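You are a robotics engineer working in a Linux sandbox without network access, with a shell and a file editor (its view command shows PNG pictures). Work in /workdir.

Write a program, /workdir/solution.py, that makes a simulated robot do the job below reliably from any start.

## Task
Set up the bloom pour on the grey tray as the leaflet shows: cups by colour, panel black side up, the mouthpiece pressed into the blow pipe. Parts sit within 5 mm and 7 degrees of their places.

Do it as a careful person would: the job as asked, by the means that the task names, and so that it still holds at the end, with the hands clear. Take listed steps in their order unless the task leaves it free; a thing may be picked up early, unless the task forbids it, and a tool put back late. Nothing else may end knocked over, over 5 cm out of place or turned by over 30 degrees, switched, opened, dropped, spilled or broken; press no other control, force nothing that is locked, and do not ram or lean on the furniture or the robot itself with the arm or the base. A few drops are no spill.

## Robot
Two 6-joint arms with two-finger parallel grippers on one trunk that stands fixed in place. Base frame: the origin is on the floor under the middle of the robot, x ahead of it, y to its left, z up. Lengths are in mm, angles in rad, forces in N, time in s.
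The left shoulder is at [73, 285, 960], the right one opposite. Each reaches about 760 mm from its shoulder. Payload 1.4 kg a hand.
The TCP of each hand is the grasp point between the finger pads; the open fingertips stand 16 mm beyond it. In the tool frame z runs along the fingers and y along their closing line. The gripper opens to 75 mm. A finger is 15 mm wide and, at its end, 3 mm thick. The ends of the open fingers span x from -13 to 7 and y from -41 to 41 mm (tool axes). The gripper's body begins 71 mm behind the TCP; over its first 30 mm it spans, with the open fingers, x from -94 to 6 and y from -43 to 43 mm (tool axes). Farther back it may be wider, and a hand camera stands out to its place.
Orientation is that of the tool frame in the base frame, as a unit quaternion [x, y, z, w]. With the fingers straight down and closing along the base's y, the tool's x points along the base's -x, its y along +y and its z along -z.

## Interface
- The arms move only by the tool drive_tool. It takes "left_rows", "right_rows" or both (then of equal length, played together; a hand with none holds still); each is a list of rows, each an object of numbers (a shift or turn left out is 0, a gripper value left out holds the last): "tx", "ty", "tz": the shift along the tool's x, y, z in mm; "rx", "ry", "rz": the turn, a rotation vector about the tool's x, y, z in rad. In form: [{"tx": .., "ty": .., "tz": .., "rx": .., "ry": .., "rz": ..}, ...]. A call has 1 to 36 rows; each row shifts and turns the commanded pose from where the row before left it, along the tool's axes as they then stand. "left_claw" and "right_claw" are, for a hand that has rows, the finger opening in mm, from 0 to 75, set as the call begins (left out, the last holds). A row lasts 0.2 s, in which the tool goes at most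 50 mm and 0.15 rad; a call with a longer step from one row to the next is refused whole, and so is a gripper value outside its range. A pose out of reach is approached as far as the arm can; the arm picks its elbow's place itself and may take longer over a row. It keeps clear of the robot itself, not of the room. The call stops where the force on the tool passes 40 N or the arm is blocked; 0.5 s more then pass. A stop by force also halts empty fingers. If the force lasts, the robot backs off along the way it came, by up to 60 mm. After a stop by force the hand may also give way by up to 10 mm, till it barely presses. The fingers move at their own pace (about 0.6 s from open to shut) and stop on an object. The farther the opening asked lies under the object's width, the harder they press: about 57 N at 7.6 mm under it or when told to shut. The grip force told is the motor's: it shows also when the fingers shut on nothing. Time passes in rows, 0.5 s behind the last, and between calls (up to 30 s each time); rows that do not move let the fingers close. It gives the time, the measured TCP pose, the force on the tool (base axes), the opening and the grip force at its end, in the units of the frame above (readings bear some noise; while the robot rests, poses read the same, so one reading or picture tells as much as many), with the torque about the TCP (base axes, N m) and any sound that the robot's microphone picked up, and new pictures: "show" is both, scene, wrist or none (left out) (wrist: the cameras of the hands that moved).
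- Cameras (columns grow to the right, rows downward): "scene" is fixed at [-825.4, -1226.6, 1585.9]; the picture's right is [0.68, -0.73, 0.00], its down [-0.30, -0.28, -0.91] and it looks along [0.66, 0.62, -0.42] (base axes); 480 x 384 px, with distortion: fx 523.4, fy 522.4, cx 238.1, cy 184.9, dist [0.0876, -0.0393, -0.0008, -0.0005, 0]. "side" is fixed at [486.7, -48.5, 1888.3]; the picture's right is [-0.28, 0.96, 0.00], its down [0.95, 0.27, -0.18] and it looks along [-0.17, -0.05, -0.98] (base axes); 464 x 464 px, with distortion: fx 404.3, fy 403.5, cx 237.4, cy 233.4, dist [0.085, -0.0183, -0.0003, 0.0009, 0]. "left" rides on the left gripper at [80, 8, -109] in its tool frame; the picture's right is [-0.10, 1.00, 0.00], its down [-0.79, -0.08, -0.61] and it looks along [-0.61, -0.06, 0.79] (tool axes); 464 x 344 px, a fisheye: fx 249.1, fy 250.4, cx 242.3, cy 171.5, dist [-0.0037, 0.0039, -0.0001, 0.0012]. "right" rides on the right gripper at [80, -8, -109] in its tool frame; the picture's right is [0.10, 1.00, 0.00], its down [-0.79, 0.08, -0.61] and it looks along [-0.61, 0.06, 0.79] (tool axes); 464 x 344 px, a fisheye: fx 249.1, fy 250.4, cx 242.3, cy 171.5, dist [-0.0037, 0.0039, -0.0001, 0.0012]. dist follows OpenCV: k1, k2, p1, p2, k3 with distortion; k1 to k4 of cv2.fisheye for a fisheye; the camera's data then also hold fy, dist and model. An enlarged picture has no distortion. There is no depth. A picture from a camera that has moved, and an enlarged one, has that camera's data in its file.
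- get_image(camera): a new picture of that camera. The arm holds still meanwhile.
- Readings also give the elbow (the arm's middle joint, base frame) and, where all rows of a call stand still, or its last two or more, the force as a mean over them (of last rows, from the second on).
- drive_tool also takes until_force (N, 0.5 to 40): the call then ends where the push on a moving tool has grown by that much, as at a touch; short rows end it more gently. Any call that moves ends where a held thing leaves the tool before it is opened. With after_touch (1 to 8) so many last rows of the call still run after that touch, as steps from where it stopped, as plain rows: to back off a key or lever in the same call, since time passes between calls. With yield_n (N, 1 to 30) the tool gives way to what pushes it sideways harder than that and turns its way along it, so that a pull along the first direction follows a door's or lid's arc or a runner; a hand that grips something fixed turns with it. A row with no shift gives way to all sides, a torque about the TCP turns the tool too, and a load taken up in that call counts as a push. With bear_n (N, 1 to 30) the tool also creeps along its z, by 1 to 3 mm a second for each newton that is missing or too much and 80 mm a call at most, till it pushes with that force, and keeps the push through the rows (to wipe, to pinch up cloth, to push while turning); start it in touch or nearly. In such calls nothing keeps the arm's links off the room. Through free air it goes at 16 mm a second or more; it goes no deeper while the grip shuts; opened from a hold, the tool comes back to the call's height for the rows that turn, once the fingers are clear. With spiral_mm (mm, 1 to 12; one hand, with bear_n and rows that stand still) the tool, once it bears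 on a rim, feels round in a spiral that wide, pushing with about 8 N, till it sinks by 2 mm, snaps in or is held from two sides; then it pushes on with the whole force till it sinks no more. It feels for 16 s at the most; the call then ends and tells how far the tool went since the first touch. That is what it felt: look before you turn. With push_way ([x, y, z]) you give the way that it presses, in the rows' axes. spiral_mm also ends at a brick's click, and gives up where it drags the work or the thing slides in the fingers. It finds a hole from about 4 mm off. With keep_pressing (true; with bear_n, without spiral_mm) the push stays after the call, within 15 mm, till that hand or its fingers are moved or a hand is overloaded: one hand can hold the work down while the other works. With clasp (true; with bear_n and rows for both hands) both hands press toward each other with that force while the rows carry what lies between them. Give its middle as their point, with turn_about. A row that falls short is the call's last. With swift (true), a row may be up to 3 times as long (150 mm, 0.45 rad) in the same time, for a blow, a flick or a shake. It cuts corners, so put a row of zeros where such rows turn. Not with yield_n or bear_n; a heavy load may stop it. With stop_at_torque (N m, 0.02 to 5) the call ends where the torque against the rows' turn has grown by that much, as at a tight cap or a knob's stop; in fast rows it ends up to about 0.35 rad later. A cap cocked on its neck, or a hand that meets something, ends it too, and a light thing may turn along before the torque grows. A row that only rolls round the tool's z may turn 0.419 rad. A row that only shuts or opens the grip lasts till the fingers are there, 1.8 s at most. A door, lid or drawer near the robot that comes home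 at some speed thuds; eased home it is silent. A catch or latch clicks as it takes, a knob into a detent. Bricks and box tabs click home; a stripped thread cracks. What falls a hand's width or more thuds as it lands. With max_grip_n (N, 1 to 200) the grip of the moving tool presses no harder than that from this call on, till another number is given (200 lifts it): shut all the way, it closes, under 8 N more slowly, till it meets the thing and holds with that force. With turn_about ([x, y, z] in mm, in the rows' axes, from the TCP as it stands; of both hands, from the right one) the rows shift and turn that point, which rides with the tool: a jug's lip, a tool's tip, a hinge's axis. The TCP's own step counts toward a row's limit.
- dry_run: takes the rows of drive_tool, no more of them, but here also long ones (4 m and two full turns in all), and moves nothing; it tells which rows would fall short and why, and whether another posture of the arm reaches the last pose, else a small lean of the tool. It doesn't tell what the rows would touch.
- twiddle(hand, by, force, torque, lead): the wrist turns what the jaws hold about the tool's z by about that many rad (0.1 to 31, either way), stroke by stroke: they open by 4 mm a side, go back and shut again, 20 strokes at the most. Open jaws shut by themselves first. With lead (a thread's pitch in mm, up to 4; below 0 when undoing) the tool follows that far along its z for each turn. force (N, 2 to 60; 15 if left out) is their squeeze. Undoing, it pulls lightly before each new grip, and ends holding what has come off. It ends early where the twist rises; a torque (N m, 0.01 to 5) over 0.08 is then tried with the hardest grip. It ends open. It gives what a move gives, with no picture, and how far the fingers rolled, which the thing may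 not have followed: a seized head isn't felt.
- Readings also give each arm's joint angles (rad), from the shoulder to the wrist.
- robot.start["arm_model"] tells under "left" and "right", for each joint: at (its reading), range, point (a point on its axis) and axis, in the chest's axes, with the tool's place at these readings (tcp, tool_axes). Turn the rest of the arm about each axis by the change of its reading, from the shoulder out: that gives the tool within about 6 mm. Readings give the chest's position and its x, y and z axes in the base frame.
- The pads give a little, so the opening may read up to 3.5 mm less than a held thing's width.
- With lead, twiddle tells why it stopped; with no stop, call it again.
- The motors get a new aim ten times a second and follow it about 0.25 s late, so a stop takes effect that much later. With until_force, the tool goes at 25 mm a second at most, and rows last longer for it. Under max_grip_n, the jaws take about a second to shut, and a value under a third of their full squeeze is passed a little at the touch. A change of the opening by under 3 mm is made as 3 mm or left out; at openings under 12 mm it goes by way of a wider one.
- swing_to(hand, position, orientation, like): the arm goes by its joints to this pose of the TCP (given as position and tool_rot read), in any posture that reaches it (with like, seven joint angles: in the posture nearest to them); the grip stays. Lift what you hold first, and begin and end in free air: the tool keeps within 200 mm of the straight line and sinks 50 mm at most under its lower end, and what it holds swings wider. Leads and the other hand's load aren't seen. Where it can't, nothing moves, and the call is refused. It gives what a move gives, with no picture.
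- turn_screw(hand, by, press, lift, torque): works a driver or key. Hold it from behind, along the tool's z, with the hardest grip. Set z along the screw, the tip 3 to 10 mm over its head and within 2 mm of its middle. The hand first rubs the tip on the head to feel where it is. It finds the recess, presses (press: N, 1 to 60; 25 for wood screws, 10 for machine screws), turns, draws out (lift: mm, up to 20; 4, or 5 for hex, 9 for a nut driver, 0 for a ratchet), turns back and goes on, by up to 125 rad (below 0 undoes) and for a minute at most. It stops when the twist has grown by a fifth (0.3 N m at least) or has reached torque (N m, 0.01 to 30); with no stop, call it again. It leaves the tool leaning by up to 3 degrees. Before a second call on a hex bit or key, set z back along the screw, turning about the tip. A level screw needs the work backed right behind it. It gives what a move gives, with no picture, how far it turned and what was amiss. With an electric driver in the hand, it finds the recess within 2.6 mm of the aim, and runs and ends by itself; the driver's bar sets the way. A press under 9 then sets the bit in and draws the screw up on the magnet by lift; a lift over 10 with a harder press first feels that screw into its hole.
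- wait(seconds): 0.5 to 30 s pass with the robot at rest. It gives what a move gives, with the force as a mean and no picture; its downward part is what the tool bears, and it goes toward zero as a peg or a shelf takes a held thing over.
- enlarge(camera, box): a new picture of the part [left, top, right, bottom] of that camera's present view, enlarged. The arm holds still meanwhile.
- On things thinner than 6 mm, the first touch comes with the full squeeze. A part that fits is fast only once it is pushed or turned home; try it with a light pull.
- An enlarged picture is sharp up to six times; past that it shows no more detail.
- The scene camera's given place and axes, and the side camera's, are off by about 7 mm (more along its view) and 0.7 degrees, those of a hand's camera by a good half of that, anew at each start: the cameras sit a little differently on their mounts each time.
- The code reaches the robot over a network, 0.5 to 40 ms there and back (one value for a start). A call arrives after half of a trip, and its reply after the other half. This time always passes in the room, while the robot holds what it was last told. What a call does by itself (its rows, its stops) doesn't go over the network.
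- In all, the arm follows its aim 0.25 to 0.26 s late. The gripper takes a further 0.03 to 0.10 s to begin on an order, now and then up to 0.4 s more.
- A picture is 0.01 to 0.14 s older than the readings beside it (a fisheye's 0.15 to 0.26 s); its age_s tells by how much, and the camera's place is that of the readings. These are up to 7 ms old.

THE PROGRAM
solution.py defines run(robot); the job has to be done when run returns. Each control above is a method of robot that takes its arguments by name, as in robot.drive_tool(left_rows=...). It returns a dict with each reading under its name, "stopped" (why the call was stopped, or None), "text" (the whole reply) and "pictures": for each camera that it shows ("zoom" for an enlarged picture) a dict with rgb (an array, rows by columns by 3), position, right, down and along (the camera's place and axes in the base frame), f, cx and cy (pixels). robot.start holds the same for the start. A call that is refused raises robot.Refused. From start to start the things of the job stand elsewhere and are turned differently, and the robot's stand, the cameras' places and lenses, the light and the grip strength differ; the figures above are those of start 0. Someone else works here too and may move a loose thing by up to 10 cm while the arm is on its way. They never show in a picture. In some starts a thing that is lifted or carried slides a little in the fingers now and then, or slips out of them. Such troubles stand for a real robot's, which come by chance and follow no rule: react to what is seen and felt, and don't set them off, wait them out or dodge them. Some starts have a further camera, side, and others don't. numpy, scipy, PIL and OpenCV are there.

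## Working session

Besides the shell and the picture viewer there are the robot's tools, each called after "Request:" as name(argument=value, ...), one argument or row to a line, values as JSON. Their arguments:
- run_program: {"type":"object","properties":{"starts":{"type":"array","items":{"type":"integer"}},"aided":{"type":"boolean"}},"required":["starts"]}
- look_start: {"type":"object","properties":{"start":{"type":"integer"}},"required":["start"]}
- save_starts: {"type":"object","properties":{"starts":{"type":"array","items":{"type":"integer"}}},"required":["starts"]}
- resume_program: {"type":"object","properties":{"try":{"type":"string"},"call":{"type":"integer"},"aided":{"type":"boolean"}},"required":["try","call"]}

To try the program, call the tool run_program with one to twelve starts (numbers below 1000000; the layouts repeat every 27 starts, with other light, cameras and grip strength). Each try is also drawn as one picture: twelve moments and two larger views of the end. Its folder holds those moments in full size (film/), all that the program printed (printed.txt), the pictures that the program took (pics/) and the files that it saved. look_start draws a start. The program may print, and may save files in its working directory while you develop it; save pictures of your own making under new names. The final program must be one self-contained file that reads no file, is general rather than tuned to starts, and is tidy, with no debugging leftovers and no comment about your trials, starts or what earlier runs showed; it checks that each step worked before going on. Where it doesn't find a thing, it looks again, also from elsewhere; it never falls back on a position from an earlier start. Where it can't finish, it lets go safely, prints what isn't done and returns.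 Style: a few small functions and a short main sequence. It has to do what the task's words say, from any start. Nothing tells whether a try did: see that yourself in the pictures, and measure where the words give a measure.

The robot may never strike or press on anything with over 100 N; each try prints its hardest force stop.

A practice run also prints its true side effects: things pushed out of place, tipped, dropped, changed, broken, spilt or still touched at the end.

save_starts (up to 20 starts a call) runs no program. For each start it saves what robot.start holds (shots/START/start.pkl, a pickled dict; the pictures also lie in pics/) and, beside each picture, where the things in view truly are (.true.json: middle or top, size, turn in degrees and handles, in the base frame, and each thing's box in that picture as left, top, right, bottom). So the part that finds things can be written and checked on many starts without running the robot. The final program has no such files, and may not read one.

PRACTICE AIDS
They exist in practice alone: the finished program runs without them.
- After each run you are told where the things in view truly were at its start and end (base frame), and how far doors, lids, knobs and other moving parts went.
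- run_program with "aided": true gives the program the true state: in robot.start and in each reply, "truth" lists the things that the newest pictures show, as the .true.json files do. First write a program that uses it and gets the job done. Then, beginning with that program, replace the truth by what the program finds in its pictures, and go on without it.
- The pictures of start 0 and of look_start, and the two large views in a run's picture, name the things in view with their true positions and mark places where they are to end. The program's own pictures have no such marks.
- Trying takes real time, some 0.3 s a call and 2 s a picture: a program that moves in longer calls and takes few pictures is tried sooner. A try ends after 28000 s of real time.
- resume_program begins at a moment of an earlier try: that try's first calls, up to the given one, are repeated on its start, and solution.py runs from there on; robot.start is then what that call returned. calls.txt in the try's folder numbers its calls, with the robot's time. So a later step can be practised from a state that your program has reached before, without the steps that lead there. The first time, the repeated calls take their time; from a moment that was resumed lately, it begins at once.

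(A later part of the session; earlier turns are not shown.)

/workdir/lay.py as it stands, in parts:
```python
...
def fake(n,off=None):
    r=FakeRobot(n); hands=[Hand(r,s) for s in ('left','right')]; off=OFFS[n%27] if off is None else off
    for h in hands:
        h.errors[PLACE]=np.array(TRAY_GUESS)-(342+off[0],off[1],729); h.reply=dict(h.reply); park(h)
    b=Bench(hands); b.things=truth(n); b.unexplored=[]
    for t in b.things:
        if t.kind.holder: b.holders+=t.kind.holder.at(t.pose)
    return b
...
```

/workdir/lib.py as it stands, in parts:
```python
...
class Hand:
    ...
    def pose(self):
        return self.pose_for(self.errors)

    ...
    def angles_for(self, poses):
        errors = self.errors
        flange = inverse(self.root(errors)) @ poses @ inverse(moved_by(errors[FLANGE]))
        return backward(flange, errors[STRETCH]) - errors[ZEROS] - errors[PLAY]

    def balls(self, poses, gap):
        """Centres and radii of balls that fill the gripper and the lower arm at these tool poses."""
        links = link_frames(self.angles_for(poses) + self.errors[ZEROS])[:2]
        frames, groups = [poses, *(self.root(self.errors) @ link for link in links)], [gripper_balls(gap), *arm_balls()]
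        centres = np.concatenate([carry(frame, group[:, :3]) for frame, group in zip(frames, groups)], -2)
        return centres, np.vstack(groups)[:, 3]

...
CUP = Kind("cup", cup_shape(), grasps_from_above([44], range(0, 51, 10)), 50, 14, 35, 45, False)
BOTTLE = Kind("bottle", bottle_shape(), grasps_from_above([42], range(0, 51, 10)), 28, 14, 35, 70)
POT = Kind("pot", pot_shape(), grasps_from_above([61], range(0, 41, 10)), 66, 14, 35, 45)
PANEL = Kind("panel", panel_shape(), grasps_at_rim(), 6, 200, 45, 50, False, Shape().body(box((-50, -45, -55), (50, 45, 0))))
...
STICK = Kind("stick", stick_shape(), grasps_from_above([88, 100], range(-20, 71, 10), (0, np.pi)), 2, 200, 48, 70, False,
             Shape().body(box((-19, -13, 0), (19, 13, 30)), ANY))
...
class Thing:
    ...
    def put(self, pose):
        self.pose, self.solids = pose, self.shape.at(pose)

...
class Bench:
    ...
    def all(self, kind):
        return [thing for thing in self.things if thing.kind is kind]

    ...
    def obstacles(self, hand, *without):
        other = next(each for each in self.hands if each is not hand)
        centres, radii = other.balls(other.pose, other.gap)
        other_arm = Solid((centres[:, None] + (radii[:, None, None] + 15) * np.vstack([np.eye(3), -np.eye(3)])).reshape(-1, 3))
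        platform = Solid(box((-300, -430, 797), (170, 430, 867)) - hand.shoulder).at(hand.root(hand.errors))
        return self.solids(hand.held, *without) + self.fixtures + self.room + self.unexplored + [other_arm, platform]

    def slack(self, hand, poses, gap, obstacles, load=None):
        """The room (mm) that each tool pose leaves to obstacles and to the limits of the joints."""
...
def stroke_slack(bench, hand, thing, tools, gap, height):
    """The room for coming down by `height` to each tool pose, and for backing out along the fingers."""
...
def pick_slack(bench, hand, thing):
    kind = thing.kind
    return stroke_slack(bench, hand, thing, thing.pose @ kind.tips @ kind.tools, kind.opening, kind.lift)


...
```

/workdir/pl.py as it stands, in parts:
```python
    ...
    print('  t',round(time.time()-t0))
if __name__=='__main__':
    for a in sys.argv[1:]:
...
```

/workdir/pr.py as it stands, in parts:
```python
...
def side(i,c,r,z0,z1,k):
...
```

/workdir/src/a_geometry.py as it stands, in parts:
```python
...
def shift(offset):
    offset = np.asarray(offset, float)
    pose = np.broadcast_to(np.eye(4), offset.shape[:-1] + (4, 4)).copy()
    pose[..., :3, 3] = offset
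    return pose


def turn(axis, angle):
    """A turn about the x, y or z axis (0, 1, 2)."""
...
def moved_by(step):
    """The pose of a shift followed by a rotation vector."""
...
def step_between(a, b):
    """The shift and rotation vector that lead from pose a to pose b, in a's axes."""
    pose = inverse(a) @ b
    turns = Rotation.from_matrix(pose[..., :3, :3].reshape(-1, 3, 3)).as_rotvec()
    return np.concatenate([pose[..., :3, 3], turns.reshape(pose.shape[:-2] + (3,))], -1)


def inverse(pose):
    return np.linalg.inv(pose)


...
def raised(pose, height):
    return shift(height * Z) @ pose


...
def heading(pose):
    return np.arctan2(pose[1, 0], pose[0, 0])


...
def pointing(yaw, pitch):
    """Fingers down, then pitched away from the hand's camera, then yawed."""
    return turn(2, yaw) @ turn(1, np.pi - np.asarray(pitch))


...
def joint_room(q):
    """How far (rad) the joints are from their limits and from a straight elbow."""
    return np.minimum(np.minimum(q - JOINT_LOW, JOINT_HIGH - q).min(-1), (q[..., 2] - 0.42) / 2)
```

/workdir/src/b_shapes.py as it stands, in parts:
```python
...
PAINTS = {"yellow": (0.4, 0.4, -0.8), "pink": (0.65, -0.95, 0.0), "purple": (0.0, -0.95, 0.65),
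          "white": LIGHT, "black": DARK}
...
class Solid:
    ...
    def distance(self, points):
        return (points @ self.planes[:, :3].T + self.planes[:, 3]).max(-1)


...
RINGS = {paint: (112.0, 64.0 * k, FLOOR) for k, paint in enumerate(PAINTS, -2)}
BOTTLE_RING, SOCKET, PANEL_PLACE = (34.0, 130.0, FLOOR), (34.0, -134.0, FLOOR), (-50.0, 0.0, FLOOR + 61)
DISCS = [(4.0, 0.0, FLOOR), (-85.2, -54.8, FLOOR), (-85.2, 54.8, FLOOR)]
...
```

```bash
cd /workdir && cat > pl2.py <<'E'
from pl import *
def setup(off,upto):
    b=fake(8,off)
    for t in b.all(CUP): t.put(shift(RINGS[t.paint]))
    b.all(BOTTLE)[0].put(shift(BOTTLE_RING))
    for t,d in zip(b.all(POT),DISCS): t.put(shift(d))
    if upto>0: b.all(PANEL)[0].put(shift(PANEL_PLACE))
    return b
if __name__=='__main__':
  np.set_printoptions(precision=0)
  for off in [(0,0),(50,0),(50,50),(100,100),(100,150)]:
    b=setup(off,1); st=b.all(STICK); b.things=[t for t in b.things if t.kind is not STICK]
    print(off)
    for h in b.hands:
      for yaw in (0,90*-h.sign):
        for pitch in (10,20,30,40,50,60,70,80):
            G=shift(92*Z)@pointing(np.radians(yaw),np.radians(pitch))
            pk=stroke_slack(b,h,st[0],np.array([t.pose@G for t in st]),20 if yaw==0 else 36,48)
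            pl=np.max([stroke_slack(b,h,st[0],np.array([shift(RINGS[p])@turn(2,s*np.pi/2)@G for p in PAINTS]),12 if yaw==0 else 28,66) for s in (-1,1)],0)
            f=lambda a:' '.join(f'{x:2.0f}' if x>=0 else ' .' for x in a)
            if pk.max()>0 and pl.max()>0: print('  ',h.side[0],'face' if yaw==0 else 'edge',pitch,'pick',f(pk),'| place',f(pl))
E
python pl2.py
```

```text
(0, 0)
   r face 10 pick 16 16 16 16 16 | place 16 16  7  .  .
   r face 20 pick 16 16 16 16  6 | place 16 16 16  .  .
   r face 30 pick 16 16 16 16  8 | place 16 16 16 16  .
   r face 40 pick 16 16 16 16  8 | place 16 16 16 16 13
   r face 50 pick 16 16 16 16  0 | place 16 16 16 16 16
   r face 60 pick 16 16 16 16  . | place 16 16  4  4  4
   r face 70 pick 16 14 12 12  . | place  2  2  .  .  .
   r edge 10 pick 16 16 16 12 12 | place 16 16  7  .  .
   r edge 20 pick 16 16 12 12 12 | place 16 16 16  .  .
   r edge 30 pick 16 16 12 12  . | place 16 16 16 16  .
   r edge 40 pick 16 12 12  .  . | place 16 16 16 16  8
   r edge 50 pick 16  2  .  .  . | place 13 13 13 13 13
(50, 0)
   r face 10 pick 16 16 16 16 16 | place 16  0  .  .  .
   r face 20 pick 16 16 16 16  6 | place 16 14  .  .  .
   r face 30 pick 16 16 16 16  8 | place 16 16 11  .  .
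   r face 40 pick 16 16 16 16  8 | place 16 16 16  9  .
   r face 50 pick 16 16 16 16  0 | place 16 16 16 16  7
   r face 60 pick 16 16 16 16  . | place 16 16  4  4  4
   r face 70 pick 16 16 16 16  . | place  2  2  .  .  .
   r edge 10 pick 13 14 14 12 10 | place 16  .  .  .  .
   r edge 20 pick 16 16 12  9  3 | place 16 16  3  .  .
   r edge 30 pick 16 15  9  2  . | place 16 16 16  .  .
   r edge 40 pick 16 12  3  .  . | place 16 16 16 16  .
   r edge 50 pick 16  2  .  .  . | place 13 13 13 13 10
(50, 50)
   l face 60 pick 12  .  .  .  . | place  4  4  4 16 16
   l face 70 pick 16  6  .  .  . | place  .  .  . 16  .
   l face 80 pick  .  5  .  .  . | place  .  .  .  1  .
   r face 10 pick 10 15 16 16 16 | place  6  .  .  .  .
   r face 20 pick 16 16 16 16  6 | place 16  .  .  .  .
   r face 30 pick 16 16 16 16  8 | place 16 14  .  .  .
   r face 40 pick 16 16 16 16  8 | place 16 16 13  .  .
   r face 50 pick 16 16 16 16  0 | place 16 16 16 11  .
   r face 60 pick 16 16 16 16  . | place 16 16  4  4  4
   r face 70 pick 16 16 16 16  . | place  2  2  .  .  .
   r edge 10 pick  8 12 14 12 12 | place  6  .  .  .  .
   r edge 20 pick 15 16 12 12 10 | place 16  9  .  .  .
   r edge 30 pick 16 16 12 11  . | place 16 16  6  .  .
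   r edge 40 pick 16 12 12  .  . | place 16 16 16  .  .
   r edge 50 pick 16  2  .  .  . | place 13 13 13 13  .
(100, 100)
   l face 60 pick 15  .  .  .  . | place  4  4  4 10  .
   r face 50 pick 16 16 16 16  0 | place 13  2  .  .  .
   r face 60 pick 16 16 16 16  . | place 16 16  4  .  .
   r face 70 pick 16 16 16 16  . | place  2  2  .  .  .
   r edge 50 pick  3  .  .  .  . | place 13 13  4  .  .
(100, 150)
   l face 50 pick 16  .  .  .  . | place 13 16 16  1  .
   l face 60 pick 16 16  .  .  . | place  4  4  4  .  .
   r face 50 pick 16 16 16 16  0 | place  6  .  .  .  .
   r face 60 pick 16 16 16 16  . | place 16  8  .  .  .
   r face 70 pick 16 16 16 16  . | place  2  2  .  .  .
   r edge 50 pick  .  2  .  .  . | place 13 11  .  .  .
```

```bash
cd /workdir && cat > pl3.py <<'E'
from pl2 import *
def why(b,h,t,T,gap):
    c,r=h.balls(T,gap); r=r+np.clip(r-8,0,4); best=(99,)
    for o in b.obstacles(h,t):
        d=o.distance(c)-r
        if d.min()<best[0]: best=(round(d.min()),int(d.argmin()),len(r),c[d.argmin()].round(),((o.low+o.high)/2).round())
    q=h.angles_for(T); return best,round(70*joint_room(q)),np.degrees(q).round()
if __name__=='__main__':
  np.set_printoptions(precision=0)
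  G=[g for g in itertools.product(range(0, 360, 10), (-15, 0, 15), (-90, 90), (0, 8, 12, 16)) if abs(np.sin(np.radians(g[0])))>.8]
  for off in [(0,0),(50,50),(100,150)]:
    b=setup(off,0); t=b.all(PANEL)[0]; h=b.hands[1]; print(off,t.pose[:3,3],heading(t.pose))
    pk=pick_slack(b,h,t); pl=np.max([stroke_slack(b,h,t,shift(PANEL_PLACE)@turn(2,s)@PANEL.tools,30,18) for s in (0,np.pi)],0)
    print(' pick',[(G[i],round(pk[i])) for i in np.argsort(-pk)[:5]]); print(' place',[(G[i],round(pl[i])) for i in np.argsort(-pl)[:20:4]])
    for g in [(270,0,90,12),(270,0,-90,12),(270,0,90,16),(270,0,-90,16)]:
        i=G.index(g); T=t.pose@PANEL.tips[i]@PANEL.tools[i]; print('  ',g,why(b,h,t,T,70),'\n      back',why(b,h,t,T@shift(-50*Z),70),'\n      place',why(b,h,t,shift(PANEL_PLACE)@PANEL.tools[i],30))
E
python pl3.py
```

```text
(0, 0) [-75. 302.  55.] 0.0
 pick [((300, -15, -90, 16), 12), ((290, 0, -90, 16), 8), ((280, 0, -90, 16), 5), ((280, 15, -90, 16), 2), ((270, 15, -90, 16), 2)]
 place [((280, 15, -90, 16), -4), ((100, 15, -90, 0), -4), ((120, 0, -90, 16), -10), ((300, 0, -90, 0), -10), ((110, 15, -90, 16), -12)]
   (270, 0, 90, 12) ((-12, 144, 156, array([-163.,   96.,  103.]), array([-407.,   -0.,  103.])), 31, array([ 54.,  60., 108., -63., -35.,  82.])) 
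      back ((-12, 144, 156, array([-163.,   48.,  113.]), array([-407.,   -0.,  103.])), 25, array([ 50.,  54., 119., -68., -39.,  80.])) 
      place ((-4, 96, 156, array([  33., -162.,   35.]), array([  34., -134.,   23.])), -38, array([   9.,   73.,  136., -119.,  -81.,   90.]))
   (270, 0, -90, 12) ((-15, 151, 156, array([-149.,  -14.,  137.]), array([-407.,   -0.,  103.])), 18, array([ 65.,  56., 120., -73., -24., -96.])) 
      back ((-19, 151, 156, array([-153.,  -61.,  148.]), array([-407.,   -0.,  103.])), 10, array([ 62.,  51., 132., -80., -28., -96.])) 
      place ((-32, 151, 156, array([-166., -274.,   67.]), array([-407.,   -0.,  103.])), -69, array([  12.,   84.,  150., -144.,  -78.,  -90.]))
   (270, 0, 90, 16) ((-12, 144, 156, array([-163.,  100.,  120.]), array([-407.,   -0.,  103.])), 42, array([ 55.,  55., 108., -54., -34.,  79.])) 
      back ((-12, 144, 156, array([-163.,   52.,  133.]), array([-407.,   -0.,  103.])), 37, array([ 51.,  48., 119., -57., -37.,  77.])) 
      place ((-4, 96, 156, array([  33., -162.,   35.]), array([  34., -134.,   23.])), -38, array([   9.,   73.,  136., -119.,  -81.,   90.]))
   (270, 0, -90, 16) ((-13, 151, 156, array([-148.,   -8.,  163.]), array([-407.,   -0.,  103.])), 25, array([ 65.,  51., 120., -64., -24., -97.])) 
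      back ((-3, 98, 156, array([-158.,  104.,  138.]), array([-407.,   -0.,  103.])), 23, array([ 62.,  45., 132., -69., -27., -98.])) 
      place ((-32, 151, 156, array([-166., -274.,   67.]), array([-407.,   -0.,  103.])), -69, array([  12.,   84.,  150., -144.,  -78.,  -90.]))
(50, 50) [-75. 302.  55.] 0.0
 pick [((250, 15, 90, 16), 12), ((300, -15, -90, 16), 12), ((290, -15, -90, 16), 11), ((250, 15, -90, 16), 10), ((280, -15, -90, 16), 9)]
 place [((290, 0, 90, 0), -3), ((110, 0, 90, 0), -3), ((120, -15, 90, 0), -5), ((300, -15, 90, 0), -5), ((90, 15, 90, 16), -10)]
   (270, 0, 90, 12) ((2, 96, 156, array([  8., 138.,  69.]), array([ 34., 130.,  33.])), 37, array([ 53.,  68.,  85., -48., -36.,  81.])) 
      back ((-2, 128, 156, array([-71.,  90.,  79.]), array([-85.,  55.,  60.])), 41, array([ 49.,  61.,  99., -54., -39.,  80.])) 
      place ((-4, 96, 156, array([  33., -162.,   35.]), array([  34., -134.,   23.])), -20, array([  16.,   71.,  124., -105.,  -74.,   90.]))
   (270, 0, -90, 12) ((11, 136, 156, array([-119.,  106.,  109.]), array([-85.,  55.,  60.])), 26, array([ 62.,  62., 101., -60., -27., -96.])) 
      back ((-2, 126, 156, array([-99.,  90.,  79.]), array([-85.,  55.,  60.])), 25, array([ 59.,  56., 114., -66., -30., -97.])) 
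      place ((1, 5, 156, array([-56., -77.,  51.]), array([-85., -55.,  30.])), -46, array([  21.,   75.,  141., -126.,  -69.,  -90.]))
   (270, 0, 90, 16) ((5, 96, 156, array([  8., 140.,  83.]), array([ 34., 130.,  75.])), 37, array([ 53.,  65.,  85., -39., -35.,  78.])) 
      back ((9, 88, 156, array([-70., 105.,  78.]), array([-85.,  55.,  52.])), 45, array([ 50.,  57.,  98., -44., -38.,  77.])) 
      place ((-4, 96, 156, array([  33., -162.,   35.]), array([  34., -134.,   23.])), -20, array([  16.,   71.,  124., -105.,  -74.,   90.]))
   (270, 0, -90, 16) ((22, 145, 156, array([ 13., 100., 120.]), array([ 34., 130.,  75.])), 24, array([ 62.,  58., 101., -51., -27., -98.])) 
      back ((7, 89, 156, array([-80., 105.,  78.]), array([-85.,  55.,  52.])), 23, array([ 59.,  51., 114., -56., -29., -99.])) 
      place ((1, 5, 156, array([-56., -77.,  51.]), array([-85., -55.,  30.])), -46, array([  21.,   75.,  141., -126.,  -69.,  -90.]))
(100, 150) [-75. 302.  55.] 0.0
 pick [((290, -15, -90, 16), 10), ((270, 0, -90, 16), 7), ((260, 15, -90, 16), 7), ((280, -15, -90, 16), 6), ((250, -15, 90, 16), 6)]
 place [((280, -15, 90, 0), 0), ((100, -15, 90, 12), 0), ((100, 15, -90, 12), -2), ((280, 15, -90, 8), -2), ((290, 0, -90, 8), -4)]
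   (270, 0, 90, 12) ((2, 96, 156, array([  8., 138.,  69.]), array([ 34., 130.,  33.])), -6, array([ 55., 100.,  14.,  -9., -34.,  82.])) 
      back ((-2, 128, 156, array([-71.,  90.,  79.]), array([-85.,  55.,  60.])), 17, array([ 52.,  81.,  52., -28., -37.,  81.])) 
      place ((-4, 96, 156, array([  33., -162.,   35.]), array([  34., -134.,   23.])), 2, array([ 27.,  73., 103., -86., -63.,  90.]))
   (270, 0, -90, 12) ((11, 136, 156, array([-119.,  106.,  109.]), array([-85.,  55.,  60.])), 19, array([ 62.,  81.,  55., -33., -27., -96.])) 
      back ((-2, 126, 156, array([-99.,  90.,  79.]), array([-85.,  55.,  60.])), 26, array([ 60.,  70.,  77., -43., -29., -97.])) 
      place ((1, 5, 156, array([-56., -77.,  51.]), array([-85., -55.,  30.])), -18, array([  34.,   71.,  123., -103.,  -56.,  -90.]))
   (270, 0, 90, 16) ((5, 96, 156, array([  8., 140.,  83.]), array([ 34., 130.,  75.])), -6, array([ 55.,  97.,  14.,  -2., -33.,  79.])) 
      back ((9, 88, 156, array([-70., 105.,  78.]), array([-85.,  55.,  52.])), 16, array([ 53.,  78.,  50., -19., -36.,  78.])) 
      place ((-4, 96, 156, array([  33., -162.,   35.]), array([  34., -134.,   23.])), 2, array([ 27.,  73., 103., -86., -63.,  90.]))
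   (270, 0, -90, 16) ((22, 145, 156, array([ 13., 100., 120.]), array([ 34., 130.,  75.])), 18, array([ 63.,  78.,  54., -25., -26., -98.])) 
      back ((7, 89, 156, array([-80., 105.,  78.]), array([-85.,  55.,  52.])), 23, array([ 60.,  66.,  76., -35., -29., -99.])) 
      place ((1, 5, 156, array([-56., -77.,  51.]), array([-85., -55.,  30.])), -18, array([  34.,   71.,  123., -103.,  -56.,  -90.]))
```

```bash
cd /workdir && cat > pl4.py <<'E'
from pl3 import *
def tipped(tools,angle,hinge):
    line=turn(2,np.arctan2(tools[...,1,2],tools[...,0,2]))@shift(hinge*X)
    return line@turn(1,angle)@inverse(line)@tools
def rear(T,a):
    line=shift(T[...,:3,3])@turn(2,np.arctan2(T[...,1,2],T[...,0,2])); return line@turn(1,a)@inverse(line)@T
np.set_printoptions(precision=0)
G=list(itertools.product(range(240,321,10),(-30,-20,-10,0,10,20,30),(-90,90)))
def tool(angle,skew,roll):
    rim=(75,110,0)*turn(2,np.radians(angle))[:3,0]; inward=turn(2,np.arctan2(-rim[1],-rim[0])+np.radians(skew))
    return shift(rim+3*Z)@inward@shift(16*X)@pointing(0,np.pi/2)@turn(2,np.radians(roll))
TO=np.array([tool(*g) for g in G])
for off in [(0,0),(0,50),(50,0),(50,50),(100,100),(100,150),(0,150),(100,0)]:
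    b=setup(off,0); t=b.all(PANEL)[0]; h=b.hands[1]; ob=b.obstacles(h,t); print(off)
    pk={};pl={}
    for tip in (4,6,8,10,12,14):
      for re in (0,6,12):
        T=t.pose@tipped(TO,np.radians(tip),42); H=rear(T,np.radians(re))@shift(-42*Z)
        S=[T@moved_by(s*step_between(T,H)) for s in (0,.3,.6,1)]
        pk[tip,re]=np.min([b.slack(h,x,75,ob) for x in S]+[b.slack(h,x,75,t.solids)+3 for x in S[2:]]+[b.slack(h,raised(T,40),6,ob)],0)
    for tip in (0,2,4,6,8,10):
        T=shift(PANEL_PLACE)@tipped(TO,np.radians(tip),80); gap=min(75,16+2*190*np.sin(np.radians(tip)))
        pl[tip]=np.min([b.slack(h,x,gap,ob) for x in (T,T@shift(-21*Z),T@shift(-42*Z),raised(T,20))],0)
    PK=np.array(list(pk.values())); PL=np.array(list(pl.values()))
    for res in ((0,),(0,6,12)):
        m=np.array([k[1] in res for k in pk]); PK2=np.where(m[:,None],PK,-99)
        w=np.minimum(PK2.max(0),PL.max(0))
        for i in np.argsort(-w)[:2]: print('   ',res,G[i],'yaw',round(np.degrees(np.arctan2(TO[i,1,2],TO[i,0,2]))),'pick',list(pk)[PK2[:,i].argmax()],round(PK2[:,i].max()),'place',PL[:,i])
E
python pl4.py
```

```text
(0, 0)
    (0,) (270, 20, -90) yaw 110 pick (14, 0) -1 place [-39. -26. -12.   1.  -8. -17.]
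    (0,) (280, 20, -90) yaw 117 pick (14, 0) -2 place [-12. -27. -14.  -1.   3.  -0.]
    (0, 6, 12) (270, 20, -90) yaw 110 pick (14, 6) 1 place [-39. -26. -12.   1.  -8. -17.]
    (0, 6, 12) (280, 20, -90) yaw 117 pick (14, 0) -2 place [-12. -27. -14.  -1.   3.  -0.]
(0, 50)
    (0,) (310, -30, -90) yaw 90 pick (14, 0) 3 place [-49. -38. -28. -19. -11.  -1.]
    (0,) (270, 30, -90) yaw 120 pick (14, 0) -2 place [-12. -27. -13.   1.  -9. -17.]
    (0, 6, 12) (310, -30, -90) yaw 90 pick (14, 0) 3 place [-49. -38. -28. -19. -11.  -1.]
    (0, 6, 12) (270, 30, -90) yaw 120 pick (14, 0) -2 place [-12. -27. -13.   1.  -9. -17.]
(50, 0)
    (0,) (280, -20, 90) yaw 77 pick (14, 0) 3 place [-33. -20. -10.   0.  10.  16.]
    (0,) (270, -10, 90) yaw 80 pick (14, 0) 2 place [-34. -20.  -8.   3.   9.  10.]
    (0, 6, 12) (270, -10, 90) yaw 80 pick (12, 6) 5 place [-34. -20.  -8.   3.   9.  10.]
    (0, 6, 12) (280, -20, 90) yaw 77 pick (12, 6) 3 place [-33. -20. -10.   0.  10.  16.]
(50, 50)
    (0,) (280, -20, 90) yaw 77 pick (14, 0) 3 place [-32. -23. -14.  -5.   4.  12.]
    (0,) (270, -10, 90) yaw 80 pick (14, 0) 2 place [-33. -23. -13.  -4.   5.  10.]
    (0, 6, 12) (270, -10, 90) yaw 80 pick (12, 6) 5 place [-33. -23. -13.  -4.   5.  10.]
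    (0, 6, 12) (280, -20, 90) yaw 77 pick (12, 6) 3 place [-32. -23. -14.  -5.   4.  12.]
(100, 100)
    (0,) (300, -30, -90) yaw 81 pick (14, 0) 4 place [-25. -19. -11.  -3.   5.  13.]
    (0,) (310, -30, -90) yaw 90 pick (14, 0) 3 place [-15.  -6.   4.   8.   9.   5.]
    (0, 6, 12) (300, -30, -90) yaw 81 pick (12, 6) 5 place [-25. -19. -11.  -3.   5.  13.]
    (0, 6, 12) (300, -20, -90) yaw 91 pick (12, 6) 5 place [-18.  -7.   3.  12.   5.  -0.]
(100, 150)
    (0,) (300, -30, -90) yaw 81 pick (14, 0) 4 place [-19. -13.  -7.  -0.   7.  14.]
    (0,) (290, -20, -90) yaw 84 pick (14, 0) 3 place [-22. -15.  -9.  -1.   6.  14.]
    (0, 6, 12) (300, -30, -90) yaw 81 pick (12, 6) 5 place [-19. -13.  -7.  -0.   7.  14.]
    (0, 6, 12) (270, 0, -90) yaw 90 pick (12, 6) 5 place [-25. -17.  -9.  -0.   5.   6.]
(0, 150)
    (0,) (300, -10, -90) yaw 101 pick (14, 0) 3 place [-29. -19.  -9.  -1.   8.   3.]
    (0,) (290, 0, -90) yaw 104 pick (14, 0) 3 place [-31. -20. -10.  -1.   3.  -2.]
    (0, 6, 12) (300, -10, -90) yaw 101 pick (12, 6) 4 place [-29. -19.  -9.  -1.   8.   3.]
    (0, 6, 12) (290, 0, -90) yaw 104 pick (12, 6) 4 place [-31. -20. -10.  -1.   3.  -2.]
(100, 0)
    (0,) (280, -20, 90) yaw 77 pick (14, 0) 3 place [-19.  -6.   4.  14.  15.  16.]
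    (0,) (270, -10, 90) yaw 80 pick (14, 0) 2 place [-19.  -5.   6.   9.   9.  10.]
    (0, 6, 12) (270, -10, 90) yaw 80 pick (12, 6) 5 place [-19.  -5.   6.   9.   9.  10.]
    (0, 6, 12) (280, -30, 90) yaw 67 pick (12, 12) 4 place [-29. -20. -11.  -2.   6.  14.]
```

```bash
cd /workdir && grep -n -i -A3 "short\|row " runs/011_start18/printed.txt | head -40; tail -5 runs/011_start18/printed.txt; grep -n -i "dry" runs/*/calls.txt | head
```

```text
22:right hand would fall short: row 21, 22, 23, 24, 25, 26, 27, 28, 29, 30 (row 21: the arm would meet the robot's body; short by 3.0 mm and 0.0 rad; no clear posture reaches the last pose from here)
23:right hand would fall short: row 14, 15, 16, 17, 18, 19, 20, 21, 22, 23, 24, 25, 26, 27, 28, 29, 30 (row 14: the arm would meet the robot's body; short by 4.0 mm and 0.0 rad; no clear posture reaches the last pose from here)
24-[  6.5  19.6 -15.2 -23.7  10.8 -21.6  33.7  76.4  -2.6  10.3 -17.   -3.6  -0.8   1.4  -0.7   4.5  -0.4   1.8   0.9  -0.   -0.   -0.    0.    0.    0. ]
25-[  7.8  17.7   4.6   9.8  24.4  -5.   47.5  70.6   0.1  -5.  -17.3   2.3   2.2  -1.3   2.    0.2  -0.1   2.7   2.2   0.    0.    0.    0.   -0.   -0. ]
post right 231 0.92 [ 2.  -1.2 -0.3 -0.1 -0.1 -0.1]
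right hand would fall short: row 21, 22, 23, 24, 25, 26, 27, 28, 29, 30 (row 21: the arm would meet the robot's body; short by 3.0 mm and 0.0 rad; no clear posture reaches the last pose from here)
right hand would fall short: row 14, 15, 16, 17, 18, 19, 20, 21, 22, 23, 24, 25, 26, 27, 28, 29, 30 (row 14: the arm would meet the robot's body; short by 4.0 mm and 0.0 rad; no clear posture reaches the last pose from here)
[  6.5  19.6 -15.2 -23.7  10.8 -21.6  33.7  76.4  -2.6  10.3 -17.   -3.6  -0.8   1.4  -0.7   4.5  -0.4   1.8   0.9  -0.   -0.   -0.    0.    0.    0. ]
[  7.8  17.7   4.6   9.8  24.4  -5.   47.5  70.6   0.1  -5.  -17.3   2.3   2.2  -1.3   2.    0.2  -0.1   2.7   2.2   0.    0.    0.    0.   -0.   -0. ]
runs/011_start18/calls.txt:82:82 93.3 s dry_run
runs/011_start18/calls.txt:84:84 97.2 s dry_run
```

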